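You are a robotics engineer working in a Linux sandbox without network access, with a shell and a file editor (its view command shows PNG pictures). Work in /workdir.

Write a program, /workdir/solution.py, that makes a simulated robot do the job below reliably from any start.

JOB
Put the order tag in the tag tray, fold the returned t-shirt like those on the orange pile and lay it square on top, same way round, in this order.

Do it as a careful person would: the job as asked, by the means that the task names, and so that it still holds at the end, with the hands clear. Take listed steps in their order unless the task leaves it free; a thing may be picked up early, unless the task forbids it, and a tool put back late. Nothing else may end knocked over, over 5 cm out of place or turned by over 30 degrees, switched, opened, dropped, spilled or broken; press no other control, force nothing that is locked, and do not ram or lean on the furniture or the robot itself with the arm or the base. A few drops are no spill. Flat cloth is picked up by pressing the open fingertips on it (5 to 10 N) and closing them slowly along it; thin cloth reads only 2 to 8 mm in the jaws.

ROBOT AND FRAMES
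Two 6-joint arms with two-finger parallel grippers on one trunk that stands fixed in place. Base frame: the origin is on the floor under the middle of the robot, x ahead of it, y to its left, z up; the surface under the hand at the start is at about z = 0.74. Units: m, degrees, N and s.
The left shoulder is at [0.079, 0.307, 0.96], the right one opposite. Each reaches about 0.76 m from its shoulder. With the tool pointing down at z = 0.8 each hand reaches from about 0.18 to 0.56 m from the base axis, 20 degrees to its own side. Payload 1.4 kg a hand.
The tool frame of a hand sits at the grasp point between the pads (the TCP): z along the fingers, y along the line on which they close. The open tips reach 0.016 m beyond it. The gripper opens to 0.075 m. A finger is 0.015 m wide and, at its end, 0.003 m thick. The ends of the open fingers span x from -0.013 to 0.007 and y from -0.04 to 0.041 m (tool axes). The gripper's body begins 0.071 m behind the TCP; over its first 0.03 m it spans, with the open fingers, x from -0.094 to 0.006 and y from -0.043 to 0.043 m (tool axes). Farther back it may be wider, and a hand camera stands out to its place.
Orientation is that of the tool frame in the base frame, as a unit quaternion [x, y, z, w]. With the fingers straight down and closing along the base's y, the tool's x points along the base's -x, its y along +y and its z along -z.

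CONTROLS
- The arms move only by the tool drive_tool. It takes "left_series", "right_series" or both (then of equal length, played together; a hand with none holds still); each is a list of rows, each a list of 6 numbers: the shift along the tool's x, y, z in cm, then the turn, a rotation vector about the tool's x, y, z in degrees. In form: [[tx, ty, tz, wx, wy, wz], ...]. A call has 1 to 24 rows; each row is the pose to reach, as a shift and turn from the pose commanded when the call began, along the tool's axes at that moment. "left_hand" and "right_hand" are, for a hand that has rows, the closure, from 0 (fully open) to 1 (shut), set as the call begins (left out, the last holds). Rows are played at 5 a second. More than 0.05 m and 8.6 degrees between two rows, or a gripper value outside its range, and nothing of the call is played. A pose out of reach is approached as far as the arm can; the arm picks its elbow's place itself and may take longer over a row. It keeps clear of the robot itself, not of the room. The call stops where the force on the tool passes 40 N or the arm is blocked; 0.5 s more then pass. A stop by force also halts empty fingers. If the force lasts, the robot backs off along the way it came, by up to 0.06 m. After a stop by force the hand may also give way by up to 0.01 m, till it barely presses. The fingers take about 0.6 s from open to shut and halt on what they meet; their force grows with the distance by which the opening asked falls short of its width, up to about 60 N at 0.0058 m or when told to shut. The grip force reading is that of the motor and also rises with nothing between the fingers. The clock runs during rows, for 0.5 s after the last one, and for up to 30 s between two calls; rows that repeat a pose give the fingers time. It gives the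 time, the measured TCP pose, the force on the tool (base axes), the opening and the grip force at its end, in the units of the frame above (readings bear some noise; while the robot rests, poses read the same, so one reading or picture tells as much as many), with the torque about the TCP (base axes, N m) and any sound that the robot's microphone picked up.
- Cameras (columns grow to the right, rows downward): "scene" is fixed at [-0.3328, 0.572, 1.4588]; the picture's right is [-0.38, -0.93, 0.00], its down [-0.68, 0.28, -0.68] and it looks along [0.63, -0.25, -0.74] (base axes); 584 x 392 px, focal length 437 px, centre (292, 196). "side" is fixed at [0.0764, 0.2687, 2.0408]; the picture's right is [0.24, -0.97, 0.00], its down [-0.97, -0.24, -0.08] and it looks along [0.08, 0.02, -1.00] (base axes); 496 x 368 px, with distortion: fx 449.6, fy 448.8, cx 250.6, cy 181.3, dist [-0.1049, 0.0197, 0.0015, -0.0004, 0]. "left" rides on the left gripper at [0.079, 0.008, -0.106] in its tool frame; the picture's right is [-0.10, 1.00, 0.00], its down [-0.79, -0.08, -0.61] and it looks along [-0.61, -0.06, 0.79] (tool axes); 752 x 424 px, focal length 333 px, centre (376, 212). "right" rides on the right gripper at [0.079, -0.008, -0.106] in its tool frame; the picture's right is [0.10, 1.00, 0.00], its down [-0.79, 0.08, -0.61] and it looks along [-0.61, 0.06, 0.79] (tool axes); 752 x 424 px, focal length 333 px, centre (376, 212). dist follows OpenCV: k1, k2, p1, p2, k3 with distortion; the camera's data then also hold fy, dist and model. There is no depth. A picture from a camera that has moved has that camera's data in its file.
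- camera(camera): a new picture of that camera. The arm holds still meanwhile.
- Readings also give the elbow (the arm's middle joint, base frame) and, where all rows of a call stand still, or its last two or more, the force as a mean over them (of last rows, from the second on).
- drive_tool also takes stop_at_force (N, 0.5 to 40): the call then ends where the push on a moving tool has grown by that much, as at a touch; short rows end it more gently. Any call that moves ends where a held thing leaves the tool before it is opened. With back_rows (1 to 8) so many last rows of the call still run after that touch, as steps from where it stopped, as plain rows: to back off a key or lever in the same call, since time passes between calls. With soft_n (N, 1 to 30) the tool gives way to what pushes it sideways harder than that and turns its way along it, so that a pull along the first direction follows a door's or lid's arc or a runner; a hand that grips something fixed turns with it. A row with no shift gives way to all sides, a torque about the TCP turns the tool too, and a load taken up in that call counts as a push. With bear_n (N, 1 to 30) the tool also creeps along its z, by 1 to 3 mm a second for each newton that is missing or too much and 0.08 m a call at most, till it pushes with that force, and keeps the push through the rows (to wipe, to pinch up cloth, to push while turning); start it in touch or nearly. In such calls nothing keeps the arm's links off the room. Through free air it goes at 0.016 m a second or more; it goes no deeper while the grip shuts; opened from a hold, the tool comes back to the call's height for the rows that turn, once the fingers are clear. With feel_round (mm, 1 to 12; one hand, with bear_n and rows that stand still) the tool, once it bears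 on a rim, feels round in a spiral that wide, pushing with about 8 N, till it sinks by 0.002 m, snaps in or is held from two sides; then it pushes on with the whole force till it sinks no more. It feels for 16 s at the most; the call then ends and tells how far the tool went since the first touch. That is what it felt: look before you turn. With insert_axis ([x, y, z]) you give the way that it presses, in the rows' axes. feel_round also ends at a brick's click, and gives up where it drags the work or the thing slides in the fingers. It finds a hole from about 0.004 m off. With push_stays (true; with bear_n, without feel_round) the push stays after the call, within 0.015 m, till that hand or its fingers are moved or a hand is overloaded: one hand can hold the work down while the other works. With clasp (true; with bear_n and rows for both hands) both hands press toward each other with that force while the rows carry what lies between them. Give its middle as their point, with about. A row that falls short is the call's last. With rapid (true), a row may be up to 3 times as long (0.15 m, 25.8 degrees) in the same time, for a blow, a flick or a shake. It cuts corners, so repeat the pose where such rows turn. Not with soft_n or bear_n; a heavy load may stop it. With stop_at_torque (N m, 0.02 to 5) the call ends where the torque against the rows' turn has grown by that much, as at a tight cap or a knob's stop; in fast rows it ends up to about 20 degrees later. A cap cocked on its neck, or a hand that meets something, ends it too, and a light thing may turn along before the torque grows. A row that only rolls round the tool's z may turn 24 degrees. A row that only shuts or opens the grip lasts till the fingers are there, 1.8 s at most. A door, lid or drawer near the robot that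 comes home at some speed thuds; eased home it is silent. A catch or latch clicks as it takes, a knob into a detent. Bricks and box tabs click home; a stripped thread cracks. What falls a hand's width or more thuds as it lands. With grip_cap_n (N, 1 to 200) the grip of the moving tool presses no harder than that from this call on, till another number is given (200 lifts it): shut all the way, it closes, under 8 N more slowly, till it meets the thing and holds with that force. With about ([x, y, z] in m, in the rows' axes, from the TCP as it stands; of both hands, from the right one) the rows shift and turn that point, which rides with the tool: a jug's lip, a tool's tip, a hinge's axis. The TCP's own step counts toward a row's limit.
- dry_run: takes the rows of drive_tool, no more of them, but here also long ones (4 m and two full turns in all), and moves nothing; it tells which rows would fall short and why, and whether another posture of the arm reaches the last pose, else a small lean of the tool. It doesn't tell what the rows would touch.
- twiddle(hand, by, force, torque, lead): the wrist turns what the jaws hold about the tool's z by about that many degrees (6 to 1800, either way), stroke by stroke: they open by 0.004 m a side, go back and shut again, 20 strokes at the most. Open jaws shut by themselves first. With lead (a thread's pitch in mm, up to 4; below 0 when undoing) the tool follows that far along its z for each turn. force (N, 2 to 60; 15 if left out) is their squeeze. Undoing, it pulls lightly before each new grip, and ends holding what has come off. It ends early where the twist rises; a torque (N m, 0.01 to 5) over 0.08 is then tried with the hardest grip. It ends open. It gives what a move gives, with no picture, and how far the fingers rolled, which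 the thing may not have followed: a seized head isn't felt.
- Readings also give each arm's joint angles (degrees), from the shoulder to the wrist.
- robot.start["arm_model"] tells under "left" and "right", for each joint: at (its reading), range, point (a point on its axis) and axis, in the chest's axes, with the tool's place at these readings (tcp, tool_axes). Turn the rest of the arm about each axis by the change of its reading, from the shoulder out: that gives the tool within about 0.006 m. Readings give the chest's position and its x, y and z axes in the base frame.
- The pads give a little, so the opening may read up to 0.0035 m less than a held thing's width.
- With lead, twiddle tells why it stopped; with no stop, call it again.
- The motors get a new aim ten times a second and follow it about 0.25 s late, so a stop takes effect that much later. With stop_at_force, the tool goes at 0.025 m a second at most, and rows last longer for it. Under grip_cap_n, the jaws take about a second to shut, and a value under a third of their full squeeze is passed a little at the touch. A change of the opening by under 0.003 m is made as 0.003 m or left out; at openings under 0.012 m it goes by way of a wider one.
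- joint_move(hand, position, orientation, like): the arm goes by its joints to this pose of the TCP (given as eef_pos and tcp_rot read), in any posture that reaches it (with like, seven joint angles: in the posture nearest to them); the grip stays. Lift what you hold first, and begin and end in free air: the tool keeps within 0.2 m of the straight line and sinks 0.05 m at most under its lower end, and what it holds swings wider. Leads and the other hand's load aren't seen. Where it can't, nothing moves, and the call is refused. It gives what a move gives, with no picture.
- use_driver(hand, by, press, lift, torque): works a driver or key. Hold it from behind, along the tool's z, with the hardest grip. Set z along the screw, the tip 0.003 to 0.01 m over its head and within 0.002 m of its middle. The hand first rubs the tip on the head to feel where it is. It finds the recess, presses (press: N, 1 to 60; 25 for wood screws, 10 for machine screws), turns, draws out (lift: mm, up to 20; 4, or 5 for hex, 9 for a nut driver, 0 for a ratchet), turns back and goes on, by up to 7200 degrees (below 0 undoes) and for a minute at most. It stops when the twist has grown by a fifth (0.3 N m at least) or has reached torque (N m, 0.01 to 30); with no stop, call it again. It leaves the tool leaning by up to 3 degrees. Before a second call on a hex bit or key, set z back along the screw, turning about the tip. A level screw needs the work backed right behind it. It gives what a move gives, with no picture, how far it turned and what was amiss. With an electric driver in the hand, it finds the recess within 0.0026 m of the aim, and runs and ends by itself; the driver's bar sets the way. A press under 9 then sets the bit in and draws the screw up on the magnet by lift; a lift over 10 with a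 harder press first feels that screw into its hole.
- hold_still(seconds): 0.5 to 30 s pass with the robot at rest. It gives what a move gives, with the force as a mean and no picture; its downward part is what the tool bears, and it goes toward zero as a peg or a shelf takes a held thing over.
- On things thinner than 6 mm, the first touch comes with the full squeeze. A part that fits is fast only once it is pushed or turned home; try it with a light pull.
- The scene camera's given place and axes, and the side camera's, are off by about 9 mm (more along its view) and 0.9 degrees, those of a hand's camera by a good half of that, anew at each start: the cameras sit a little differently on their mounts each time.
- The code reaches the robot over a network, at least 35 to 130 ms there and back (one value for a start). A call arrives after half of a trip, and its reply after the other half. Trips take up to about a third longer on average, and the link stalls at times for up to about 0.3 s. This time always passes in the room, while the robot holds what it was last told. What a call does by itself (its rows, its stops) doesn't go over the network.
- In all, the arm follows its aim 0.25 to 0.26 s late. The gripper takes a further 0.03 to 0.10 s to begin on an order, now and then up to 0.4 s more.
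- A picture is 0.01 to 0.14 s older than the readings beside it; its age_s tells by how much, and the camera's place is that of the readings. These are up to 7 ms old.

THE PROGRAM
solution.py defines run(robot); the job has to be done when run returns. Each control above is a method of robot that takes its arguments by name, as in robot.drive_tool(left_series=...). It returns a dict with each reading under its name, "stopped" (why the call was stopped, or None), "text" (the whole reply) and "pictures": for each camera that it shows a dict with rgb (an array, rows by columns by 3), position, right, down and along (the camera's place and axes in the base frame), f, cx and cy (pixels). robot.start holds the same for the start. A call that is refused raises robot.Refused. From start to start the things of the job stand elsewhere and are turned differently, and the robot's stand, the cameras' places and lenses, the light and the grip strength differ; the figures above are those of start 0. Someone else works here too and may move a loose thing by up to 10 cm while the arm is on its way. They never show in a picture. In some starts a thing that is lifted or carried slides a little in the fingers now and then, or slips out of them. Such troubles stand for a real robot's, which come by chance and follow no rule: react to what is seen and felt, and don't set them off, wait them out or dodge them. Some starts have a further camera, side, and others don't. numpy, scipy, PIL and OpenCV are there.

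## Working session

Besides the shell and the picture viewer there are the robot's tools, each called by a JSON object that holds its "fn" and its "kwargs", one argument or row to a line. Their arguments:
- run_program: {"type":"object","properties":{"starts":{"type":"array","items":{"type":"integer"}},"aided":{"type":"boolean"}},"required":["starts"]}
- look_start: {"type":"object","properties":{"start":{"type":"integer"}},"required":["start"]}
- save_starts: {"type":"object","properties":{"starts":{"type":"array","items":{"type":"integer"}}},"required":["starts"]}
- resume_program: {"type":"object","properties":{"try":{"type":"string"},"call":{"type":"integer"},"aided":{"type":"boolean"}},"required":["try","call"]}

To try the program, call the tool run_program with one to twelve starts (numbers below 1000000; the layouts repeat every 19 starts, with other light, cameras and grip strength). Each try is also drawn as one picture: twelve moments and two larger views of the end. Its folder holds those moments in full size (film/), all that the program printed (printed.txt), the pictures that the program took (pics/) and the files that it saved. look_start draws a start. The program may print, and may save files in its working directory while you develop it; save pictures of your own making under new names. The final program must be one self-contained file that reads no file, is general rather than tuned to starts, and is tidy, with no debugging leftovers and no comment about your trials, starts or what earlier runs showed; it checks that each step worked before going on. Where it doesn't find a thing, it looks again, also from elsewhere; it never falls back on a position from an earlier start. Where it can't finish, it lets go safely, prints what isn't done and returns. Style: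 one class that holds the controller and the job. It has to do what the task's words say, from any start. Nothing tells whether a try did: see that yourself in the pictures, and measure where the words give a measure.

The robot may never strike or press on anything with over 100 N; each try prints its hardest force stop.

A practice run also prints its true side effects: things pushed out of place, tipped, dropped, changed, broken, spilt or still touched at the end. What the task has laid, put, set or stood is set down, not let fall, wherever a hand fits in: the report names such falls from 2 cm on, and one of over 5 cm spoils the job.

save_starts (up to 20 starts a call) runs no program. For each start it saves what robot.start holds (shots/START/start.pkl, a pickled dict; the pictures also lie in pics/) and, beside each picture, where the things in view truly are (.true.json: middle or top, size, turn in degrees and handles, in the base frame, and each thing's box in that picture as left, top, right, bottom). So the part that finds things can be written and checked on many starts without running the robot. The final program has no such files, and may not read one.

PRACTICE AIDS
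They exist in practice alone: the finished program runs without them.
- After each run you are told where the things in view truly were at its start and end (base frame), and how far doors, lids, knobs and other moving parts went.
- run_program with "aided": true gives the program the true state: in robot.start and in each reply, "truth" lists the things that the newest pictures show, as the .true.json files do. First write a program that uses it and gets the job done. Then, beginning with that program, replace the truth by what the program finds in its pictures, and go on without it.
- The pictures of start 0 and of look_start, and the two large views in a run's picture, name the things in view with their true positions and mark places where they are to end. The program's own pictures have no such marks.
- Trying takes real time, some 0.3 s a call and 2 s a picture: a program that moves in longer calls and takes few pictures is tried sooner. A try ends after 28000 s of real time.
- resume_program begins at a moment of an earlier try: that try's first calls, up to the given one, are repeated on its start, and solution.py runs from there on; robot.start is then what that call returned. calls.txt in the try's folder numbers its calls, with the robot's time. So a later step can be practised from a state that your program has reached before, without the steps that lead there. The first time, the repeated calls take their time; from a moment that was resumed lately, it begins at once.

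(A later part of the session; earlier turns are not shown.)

View /workdir/tmp/m.png

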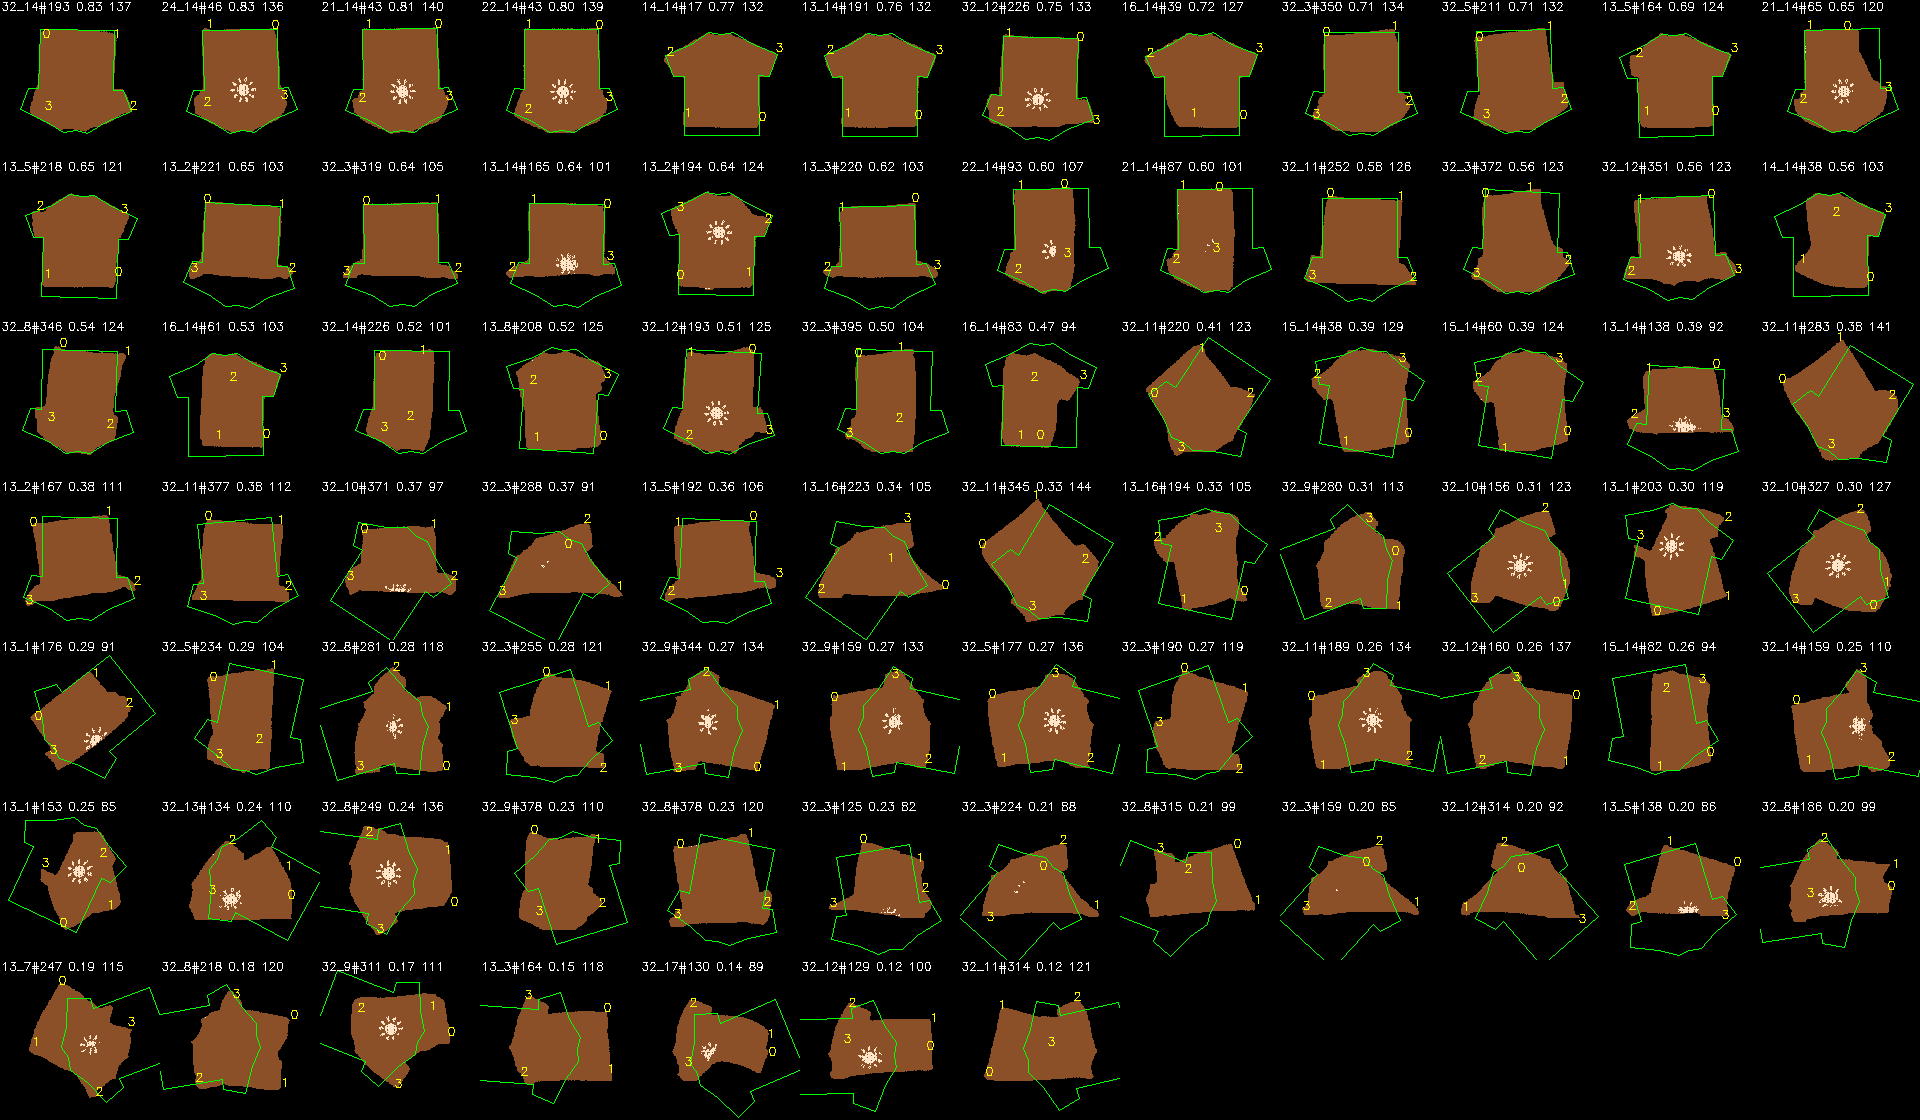

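```bash
cd /workdir; wc -l src/[a-h]_*.py src/z_dev.py; cat src/a_motion.py
```

```text
  368 src/a_motion.py
  315 src/b_seeing.py
  114 src/c_tag.py
  442 src/d_cloth.py
  108 src/e_fold.py
  271 src/f_pile.py
   19 src/g_job.py
   65 src/z_dev.py
 1702 total
"""Put the order tag in its tray, then spread, fold and pile the returned t-shirt."""
import functools
import itertools

import cv2
import numpy as np
from scipy.spatial.transform import Rotation

# The robot: lengths in m, angles in degrees.
HANDS = ('left', 'right')
BASE = {'left': np.array([0.06, 0.3, 0.96]), 'right': np.array([0.06, -0.3, 0.96])}
TOOL_DOWN = np.diag([-1.0, 1.0, -1.0])
UP = np.array([0.0, 0.0, 1.0])
WRIST = np.array([-0.044, 0.0, -0.1663])
JOINT_LOW = np.array([-134.0, -84.0, 38.0, -84.0, -84.0, -113.0])
JOINT_HIGH = np.array([134.0, 114.0, 170.0, 84.0, 84.0, 113.0])
FINGER_TIP = 0.015
FULL_OPENING = 0.075
# Balls (x, y, z, radius in the tool frame) round the gripper's rail, camera and wrist.
TOOL_BALLS = np.array([[-0.044, 0.0, -0.105, 0.045], [-0.044, 0.065, -0.1, 0.032], [-0.044, -0.065, -0.1, 0.032],
                       [0.079, 0.0, -0.106, 0.027], [-0.044, 0.0, -0.166, 0.05]])
# Corners of the shut fingers' end, and of the fingers where they are widest, in the tool frame.
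FINGER_END = np.array([[x, y, 0.016] for x in (-0.013, 0.007) for y in (-0.003, 0.003)])
FINGER_BODY = np.array([[x, y, -0.055] for x in (-0.08, 0.007) for y in (-0.034, 0.034)])
# Boxes are (x, y, turn, length, width, bottom, top).
MOUNTING_PLATE = (0.052, 0.0, 0.0, 0.225, 0.83, 0.84, 0.9)
MAST = (-0.05, 0.0, 0.0, 0.22, 0.14, 0.0, 2.0)

# The things of the job: length, width, height.
TABLE_Z = 0.74
SIZES = {'tray': (0.15, 0.14, 0.035), 'tag': (0.062, 0.04, 0.018), 'pile': (0.212, 0.182, 0.058)}
CORNER_RADIUS = {'tray': 0.01, 'tag': 0.002, 'pile': 0.02}
PILE_FOOT = np.array([0.229, 0.189])
PILE_GYRATION = 0.068  # how far from its middle the table's friction acts on it
PILE_SUN = (-0.052, 0.0)  # the print on the top shirt; the collar is towards x
SUN_RAYS = 10
PILE_RIM = PILE_FOOT / 2 * np.array([(x, y) for x in (-1, -0.5, 0, 0.5, 1) for y in (-1, -0.5, 0, 0.5, 1)
                                     if 1 in (abs(x), abs(y))])

# Half the outline of the spread t-shirt: along it from the hem, and across it from its middle line.
HALF_SHIRT = np.array([[0.0, 0.157], [0.25, 0.157], [0.248, 0.2], [0.338, 0.234], [0.385, 0.125], [0.432, 0.052]])
SHIRT = np.vstack([HALF_SHIRT, [[0.423, 0.0]], HALF_SHIRT[::-1] * [1, -1]])
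SHIRT_LENGTH = 0.432
FOLD_AT = 0.0915  # from the middle line to the folded sides
COLLAR_END = np.array([[0.405, FOLD_AT], [0.432, 0.052], [0.423, 0.0], [0.432, -0.052], [0.405, -FOLD_AT]])
STRIP = np.vstack([[0.0, FOLD_AT], COLLAR_END, [0.0, -FOLD_AT]])
PACKET = (0.22, 2 * FOLD_AT, 0.022)  # the folded t-shirt's length, width and height
HALF_FOLD_RUN = 0.4

CELL = 0.0025
PINCH_REACH = 0.63
HIGH_REACH = 0.7
HANG_HEIGHT = 0.53
MOST_LAYS = 16
MOST_FOLDS = 4
MOST_PUSHES = 24
PUSH_FRICTION = 0.35
PUSH_COST = 0.005  # what a push has to gain to be worth it
SLIDE_PRESS = 16  # N

# What a pixel shows.
OTHER, TABLE, TRAY, CLOTH, TAG, PRINT = range(6)
COLOUR = {'tray': TRAY, 'tag': TAG, 'pile': CLOTH}


class ShirtFolder:
    """Two-armed controller and the job that it does."""

    def __init__(self, robot):
        self.robot = robot
        self.reading = robot.start
        self.command = {hand: self.read_pose(hand) for hand in HANDS}
        self.holding = dict.fromkeys(HANDS, False)
        self.fixed_cameras = [name for name in robot.start['pictures'] if name not in HANDS]
        # Per camera: its turn and shift on the mount, then the offsets of its arm's joints.
        self.errors = {name: np.zeros(12) for name in (*HANDS, *self.fixed_cameras)}
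        self.places = {}
        self.sizes = dict(SIZES)
        self.loaded = False  # whether the t-shirt lies on the pile
        self.push_slack = {}  # per side of the pile, how much of a push's stroke is lost
        self.table = None
        self.chance = np.random.default_rng(0)

    # ------------------------------------------------------------------ geometry

    @staticmethod
    def turn(axis, angle):
        """Rotation matrix about the x, y or z axis (0, 1 or 2)."""
        cos, sin = np.cos(np.radians(angle)), np.sin(np.radians(angle))
        i, j = (axis + 1) % 3, (axis + 2) % 3
        matrix = np.eye(3)
        matrix[i, i], matrix[i, j], matrix[j, i], matrix[j, j] = cos, -sin, sin, cos
        return matrix

    @staticmethod
    def direction(angle):
        return np.array([np.cos(np.radians(angle)), np.sin(np.radians(angle))])

    @staticmethod
    def bearing(vector):
        return np.degrees(np.arctan2(vector[1], vector[0]))

    @staticmethod
    def wrap(angle, period=360):
        return (angle + period / 2) % period - period / 2

    @staticmethod
    def point(xy, height):
        """The point at a height above the table."""
        return np.array([xy[0], xy[1], TABLE_Z + height])

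    @staticmethod
    def between(first, second, share):
        """The pose a share of the way from one pose to another."""
        turn = Rotation.from_matrix(first[1].T @ second[1]).as_rotvec()
        return first[0] + share * (second[0] - first[0]), first[1] @ Rotation.from_rotvec(share * turn).as_matrix()

    @staticmethod
    def angle_between(first, second):
        return np.degrees(np.arccos(np.clip((np.trace(first.T @ second) - 1) / 2, -1, 1)))

    def to_base(self, place, local):
        """Points of the frame at place (x, y, turn), in the base frame."""
        return np.asarray(local) @ self.turn(2, place[2])[:2, :2].T + np.asarray(place[:2])

    def to_local(self, place, points):
        return (np.asarray(points)[..., :2] - np.asarray(place[:2])) @ self.turn(2, place[2])[:2, :2]

    def outside(self, box, points):
        """How far points lie outside a box's footprint; negative within it."""
        excess = np.abs(self.to_local(box, points)) - np.array(box[3:5]) / 2
        return np.linalg.norm(np.maximum(excess, 0), axis=-1) + np.minimum(excess.max(axis=-1), 0)

    def box_of(self, thing):
        length, width, height = self.sizes[thing]
        return (*self.places[thing], length, width, TABLE_Z, TABLE_Z + height)

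    def obstacles(self, things=('tray', 'pile')):
        return [self.box_of(thing) for thing in things if thing in self.places]

    # ---------------------------------------------------------------- kinematics

    def attitude(self, heading, tilt=0.0):
        """Fingers down, tilted towards a heading and closing level, across it."""
        return self.turn(2, heading) @ self.turn(1, -tilt) @ TOOL_DOWN

    def azimuth(self, hand, position):
        return self.bearing(np.asarray(position[:2]) - BASE[hand][:2])

    @staticmethod
    def radius(hand, positions):
        return np.linalg.norm(np.asarray(positions)[..., :2] - BASE[hand][:2], axis=-1)

    def joints_for(self, hand, position, axes):
        """The six joint angles of a pose, or None beyond the arm's length."""
        wrist = position + axes @ WRIST - BASE[hand]
        swing = self.bearing(wrist)
        local = self.turn(2, -swing) @ axes @ TOOL_DOWN
        pitch = np.arctan2(local[0, 2], local[2, 2])
        out = np.hypot(wrist[0], wrist[1]) - 0.02 + 0.074 * np.sin(pitch)
        up = wrist[2] + 0.074 * np.cos(pitch)
        upper, fore = 0.264, np.hypot(0.245, 0.06)
        cosine = (out ** 2 + up ** 2 - upper ** 2 - fore ** 2) / (2 * upper * fore)
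        if abs(cosine) > 1:
            return None
        bend = np.arccos(cosine)
        shoulder = np.arctan2(out, up) - np.arctan2(fore * np.sin(bend), upper + fore * cosine)
        elbow = bend + np.arctan2(0.06, 0.245)
        return np.array([swing, *np.degrees([shoulder, elbow, pitch + np.pi - shoulder - elbow,
                                             -np.arcsin(np.clip(local[1, 2], -1, 1)),
                                             np.arctan2(local[1, 0], local[1, 1])])])

    def chain(self, hand, joints):
        """Elbow, end of the forearm and tool pose at these joint angles."""
        axes = self.turn(2, joints[0])
        shoulder = BASE[hand] + 0.02 * axes[:, 0]
        axes = axes @ self.turn(1, joints[1])
        elbow = shoulder + 0.264 * axes[:, 2]
        axes = axes @ self.turn(1, joints[2] - 90)
        forearm = elbow + axes @ [0.245, 0.0, 0.06]
        axes = axes @ self.turn(1, joints[3] - 90)
        wrist = forearm - 0.074 * axes[:, 2]
        axes = axes @ self.turn(0, joints[4]) @ self.turn(2, joints[5]) @ TOOL_DOWN
        return elbow, forearm, (wrist - axes @ WRIST, axes)

    def offset(self, hand, pose, sign):
        """A pose as read turned into the true one (sign 1), or back (sign -1)."""
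        joints = self.joints_for(hand, *pose)
        return pose if joints is None else self.chain(hand, joints + sign * self.errors[hand][6:])[2]

    def read_pose(self, hand):
        return (np.array(self.reading[hand + '_eef_pos'], float),
                Rotation.from_quat(self.reading[hand + '_tcp_rot']).as_matrix())

    def actual(self, hand):
        return self.offset(hand, self.read_pose(hand), 1)

    def aimed(self, hand):
        return self.offset(hand, self.command[hand], 1)

    def within_joints(self, hand, position, axes):
        joints = self.joints_for(hand, position, axes)
        return joints is not None and (joints > JOINT_LOW).all() and (joints < JOINT_HIGH).all()

    def reaches(self, hand, position, axes, things=('tray', 'pile')):
        """Whether the arm can take a pose with its gripper's body clear of the room."""
        if not self.within_joints(hand, position, axes):
            return False
        centres, radii = position + TOOL_BALLS[:, :3] @ axes.T, TOOL_BALLS[:, 3]
        if (centres[:, 2] - radii).min() < TABLE_Z + 0.008:
            return False
        for box in [MOUNTING_PLATE, MAST] + self.obstacles(things):
            rise = np.maximum(0, np.maximum(centres[:, 2] - box[6], box[5] - centres[:, 2]))
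            if (rise < radii + 0.005).any() and (
                    np.hypot(np.maximum(self.outside(box, centres), 0), rise) < radii + 0.005).any():
                return False
        return True

    def lean(self, hand, position, axes):
        """The pose with these axes leaned in the arm's plane as little as it needs, or None."""
        position = np.asarray(position, float)
        plane = self.turn(2, self.azimuth(hand, position))
        for angle in itertools.chain([0], *((step, -step) for step in range(2, 42, 2)), range(42, 126, 2)):
            leaned = plane @ self.turn(1, -angle) @ plane.T @ axes
            if self.reaches(hand, position, leaned):
                return position, leaned
        return None

    def stance(self, hand, position, roll=0.0, tilt=0.0):
        """The most upright pose at a position, rolled away from the arm's plane, or None."""
        return self.lean(hand, position,
                         self.attitude(self.azimuth(hand, position), tilt) @ self.turn(2, -roll))

    def level_stance(self, hand, position, headings, most_tilt=38):
        """The first pose with level fingertips, at one of the headings, that also has room above."""
        for heading in headings:
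            for tilt in sorted(range(-38, most_tilt + 1, 2), key=abs):
                axes = self.attitude(heading, tilt)
                if all(self.reaches(hand, position + rise * UP, axes) for rise in (-0.004, 0.04)):
                    return position, axes
        return None

    def balls(self, hand, pose):
        elbow, forearm, _ = self.chain(hand, self.joints_for(hand, *pose))
        arm = [[*(elbow + share * (forearm - elbow)), 0.055] for share in (0, 0.33, 0.66)] + [[*forearm, 0.075]]
        tool = np.c_[pose[0] + TOOL_BALLS[:, :3] @ pose[1].T, TOOL_BALLS[:, 3]]
        return np.vstack([arm, tool, [*(pose[0] - 0.03 * pose[1][:, 2]), 0.035]])

    def arms_gap(self, poses):
        """The room between the two arms at these poses."""
        left, right = (self.balls(hand, poses[hand]) for hand in HANDS)
        return (np.linalg.norm(left[:, None, :3] - right[:, :3], axis=2) - left[:, None, 3] - right[:, 3]).min()

    # -------------------------------------------------------------------- motion

    def call(self, control, **arguments):
        reply = getattr(self.robot, control)(**arguments)
        if 'left_eef_pos' in reply:
            self.reading = reply
        return reply

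    def rows_through(self, ways, speed):
        """Poses, a fifth of a second apart, that lead the hands through their waypoints together."""
        now = {hand: self.aimed(hand) for hand in ways}
        rows = {hand: [now[hand]] for hand in ways}
        stride, swing = speed / 5, 8.2 * max(1.0, speed / 0.24)

        def steps(first, second, slack):
            return int(np.ceil(max(1e-6, *(max(np.linalg.norm(second[hand][0] - first[hand][0]) / (slack * stride),
                                               self.angle_between(first[hand][1], second[hand][1]) / swing)
                                           for hand in ways))))

        for waypoints in zip(*ways.values()):
            if any(pose is None for pose in waypoints):
                raise RuntimeError('a place is out of reach')
            goal = dict(zip(ways, waypoints))
            count = steps(now, goal, 1.0)
            for step in range(1, count + 1):
                last = {hand: rows[hand][-1] for hand in ways}
                poses = {hand: self.between(now[hand], goal[hand], step / count) for hand in ways}
                if step < count:
                    poses = {hand: self.lean(hand, *pose) or pose for hand, pose in poses.items()}
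                parts = steps(last, poses, 1.001)
                for hand in ways:
                    rows[hand] += [self.between(last[hand], poses[hand], (part + 1) / parts) for part in range(parts)]
            now = goal
        return {hand: poses[1:] for hand, poses in rows.items()}

    def move(self, ways, speed=0.235, opening=None, lag=0.035, **options):
        """Lead hands through waypoints; whether they got to the end."""
        rows = self.rows_through(ways, speed)
        if speed > 0.24:
            options['rapid'] = True
        for start in range(0, len(next(iter(rows.values()))), 24):
            arguments = dict(options)
            for hand, poses in rows.items():
                position, axes = self.command[hand]
                poses = [self.offset(hand, pose, -1) for pose in poses[start:start + 24]]
                arguments[hand + '_series'] = [
                    [*(100 * axes.T @ (spot - position)).tolist(),
                     *Rotation.from_matrix(axes.T @ turned).as_rotvec(degrees=True).tolist()] for spot, turned in poses]
                if opening is not None:
                    arguments[hand + '_hand'] = 1 - opening / FULL_OPENING
                self.command[hand] = poses[-1]
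            stopped = self.call('drive_tool', **arguments)['stopped']
            if not all([self.keep_track(hand, stopped, 'bear_n' in options, lag) for hand in rows]):
                return False
        return True

    def keep_track(self, hand, stopped, bearing, lag):
        """Square the remembered command with the readings; False if the call fell short."""
        command, read = self.command[hand], self.read_pose(hand)
        if bearing and not stopped:
            way = command[1][:, 2]
            self.command[hand] = command[0] + way * (way @ (read[0] - command[0]) + 0.005), command[1]
        elif stopped or np.linalg.norm(command[0] - read[0]) > lag or self.angle_between(command[1], read[1]) > 290 * lag:
            self.command[hand] = read
            return False
        elif not self.holding[hand] and read[0][2] > TABLE_Z + 0.05:
            self.command[hand] = self.between(command, read, 0.2)
        return True

    def set_jaws(self, hands, opening, **options):
        return self.move({hand: [self.aimed(hand)] for hand in hands}, opening=opening, **options)

    def way_over(self, hand, goal, height):
        """Waypoints to a pose: up to a height, round the shoulder and down."""
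        start = self.aimed(hand)
        ends = [self.lean(hand, np.array([*pose[0][:2], max(pose[0][2], TABLE_Z + height)]), pose[1]) or pose
                for pose in (start, goal)]
        first, last = (self.joints_for(hand, *pose) for pose in ends)
        way = [ends[0]]
        for share in (0.25, 0.5, 0.75) if first is not None and last is not None else ():
            position, axes = self.chain(hand, first + share * (last - first))[2]
            position[2] = max(position[2], TABLE_Z + height)
            way.append(self.lean(hand, position, axes) or (position, axes))
        return [pose for pose, before in zip(way + [ends[1], goal], [start] + way + [ends[1]])
                if pose is goal or np.linalg.norm(pose[0] - before[0]) > 0.002
                or self.angle_between(pose[1], before[1]) > 1]

    def travel(self, hand, goal, height=0.13, opening=None, speed=0.4):
        """Take an empty hand to a pose, moving the other one aside if it is in the way."""
        if goal is None:
            raise RuntimeError('a place is out of reach')
        other = self.other(hand)
        for _ in range(2):
            way = self.way_over(hand, goal, height)
            if not self.holding[other] and min(
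                    self.arms_gap({hand: pose, other: self.aimed(other)}) for pose in way) < 0.04:
                self.move({other: self.way_over(other, self.rest_pose(other), 0.2)}, speed)
            if self.move({hand: way}, speed, opening):
                return
        raise RuntimeError('an arm is held up on its way')

    @staticmethod
    def other(hand):
        return HANDS[hand == 'left']

    def raised(self, hand, azimuth, radius, height, roll=0.0, tilt=0.0):
        """A pose in the air, given round the shoulder."""
        return self.stance(hand, self.point(BASE[hand][:2] + radius * self.direction(azimuth), height), roll, tilt)

    def rest_pose(self, hand):
        return self.raised(hand, 45 if hand == 'left' else -45, 0.24, 0.3)

    def rest(self, hands=HANDS):
        for hand in hands:
            self.travel(hand, self.rest_pose(hand), 0.2)
```

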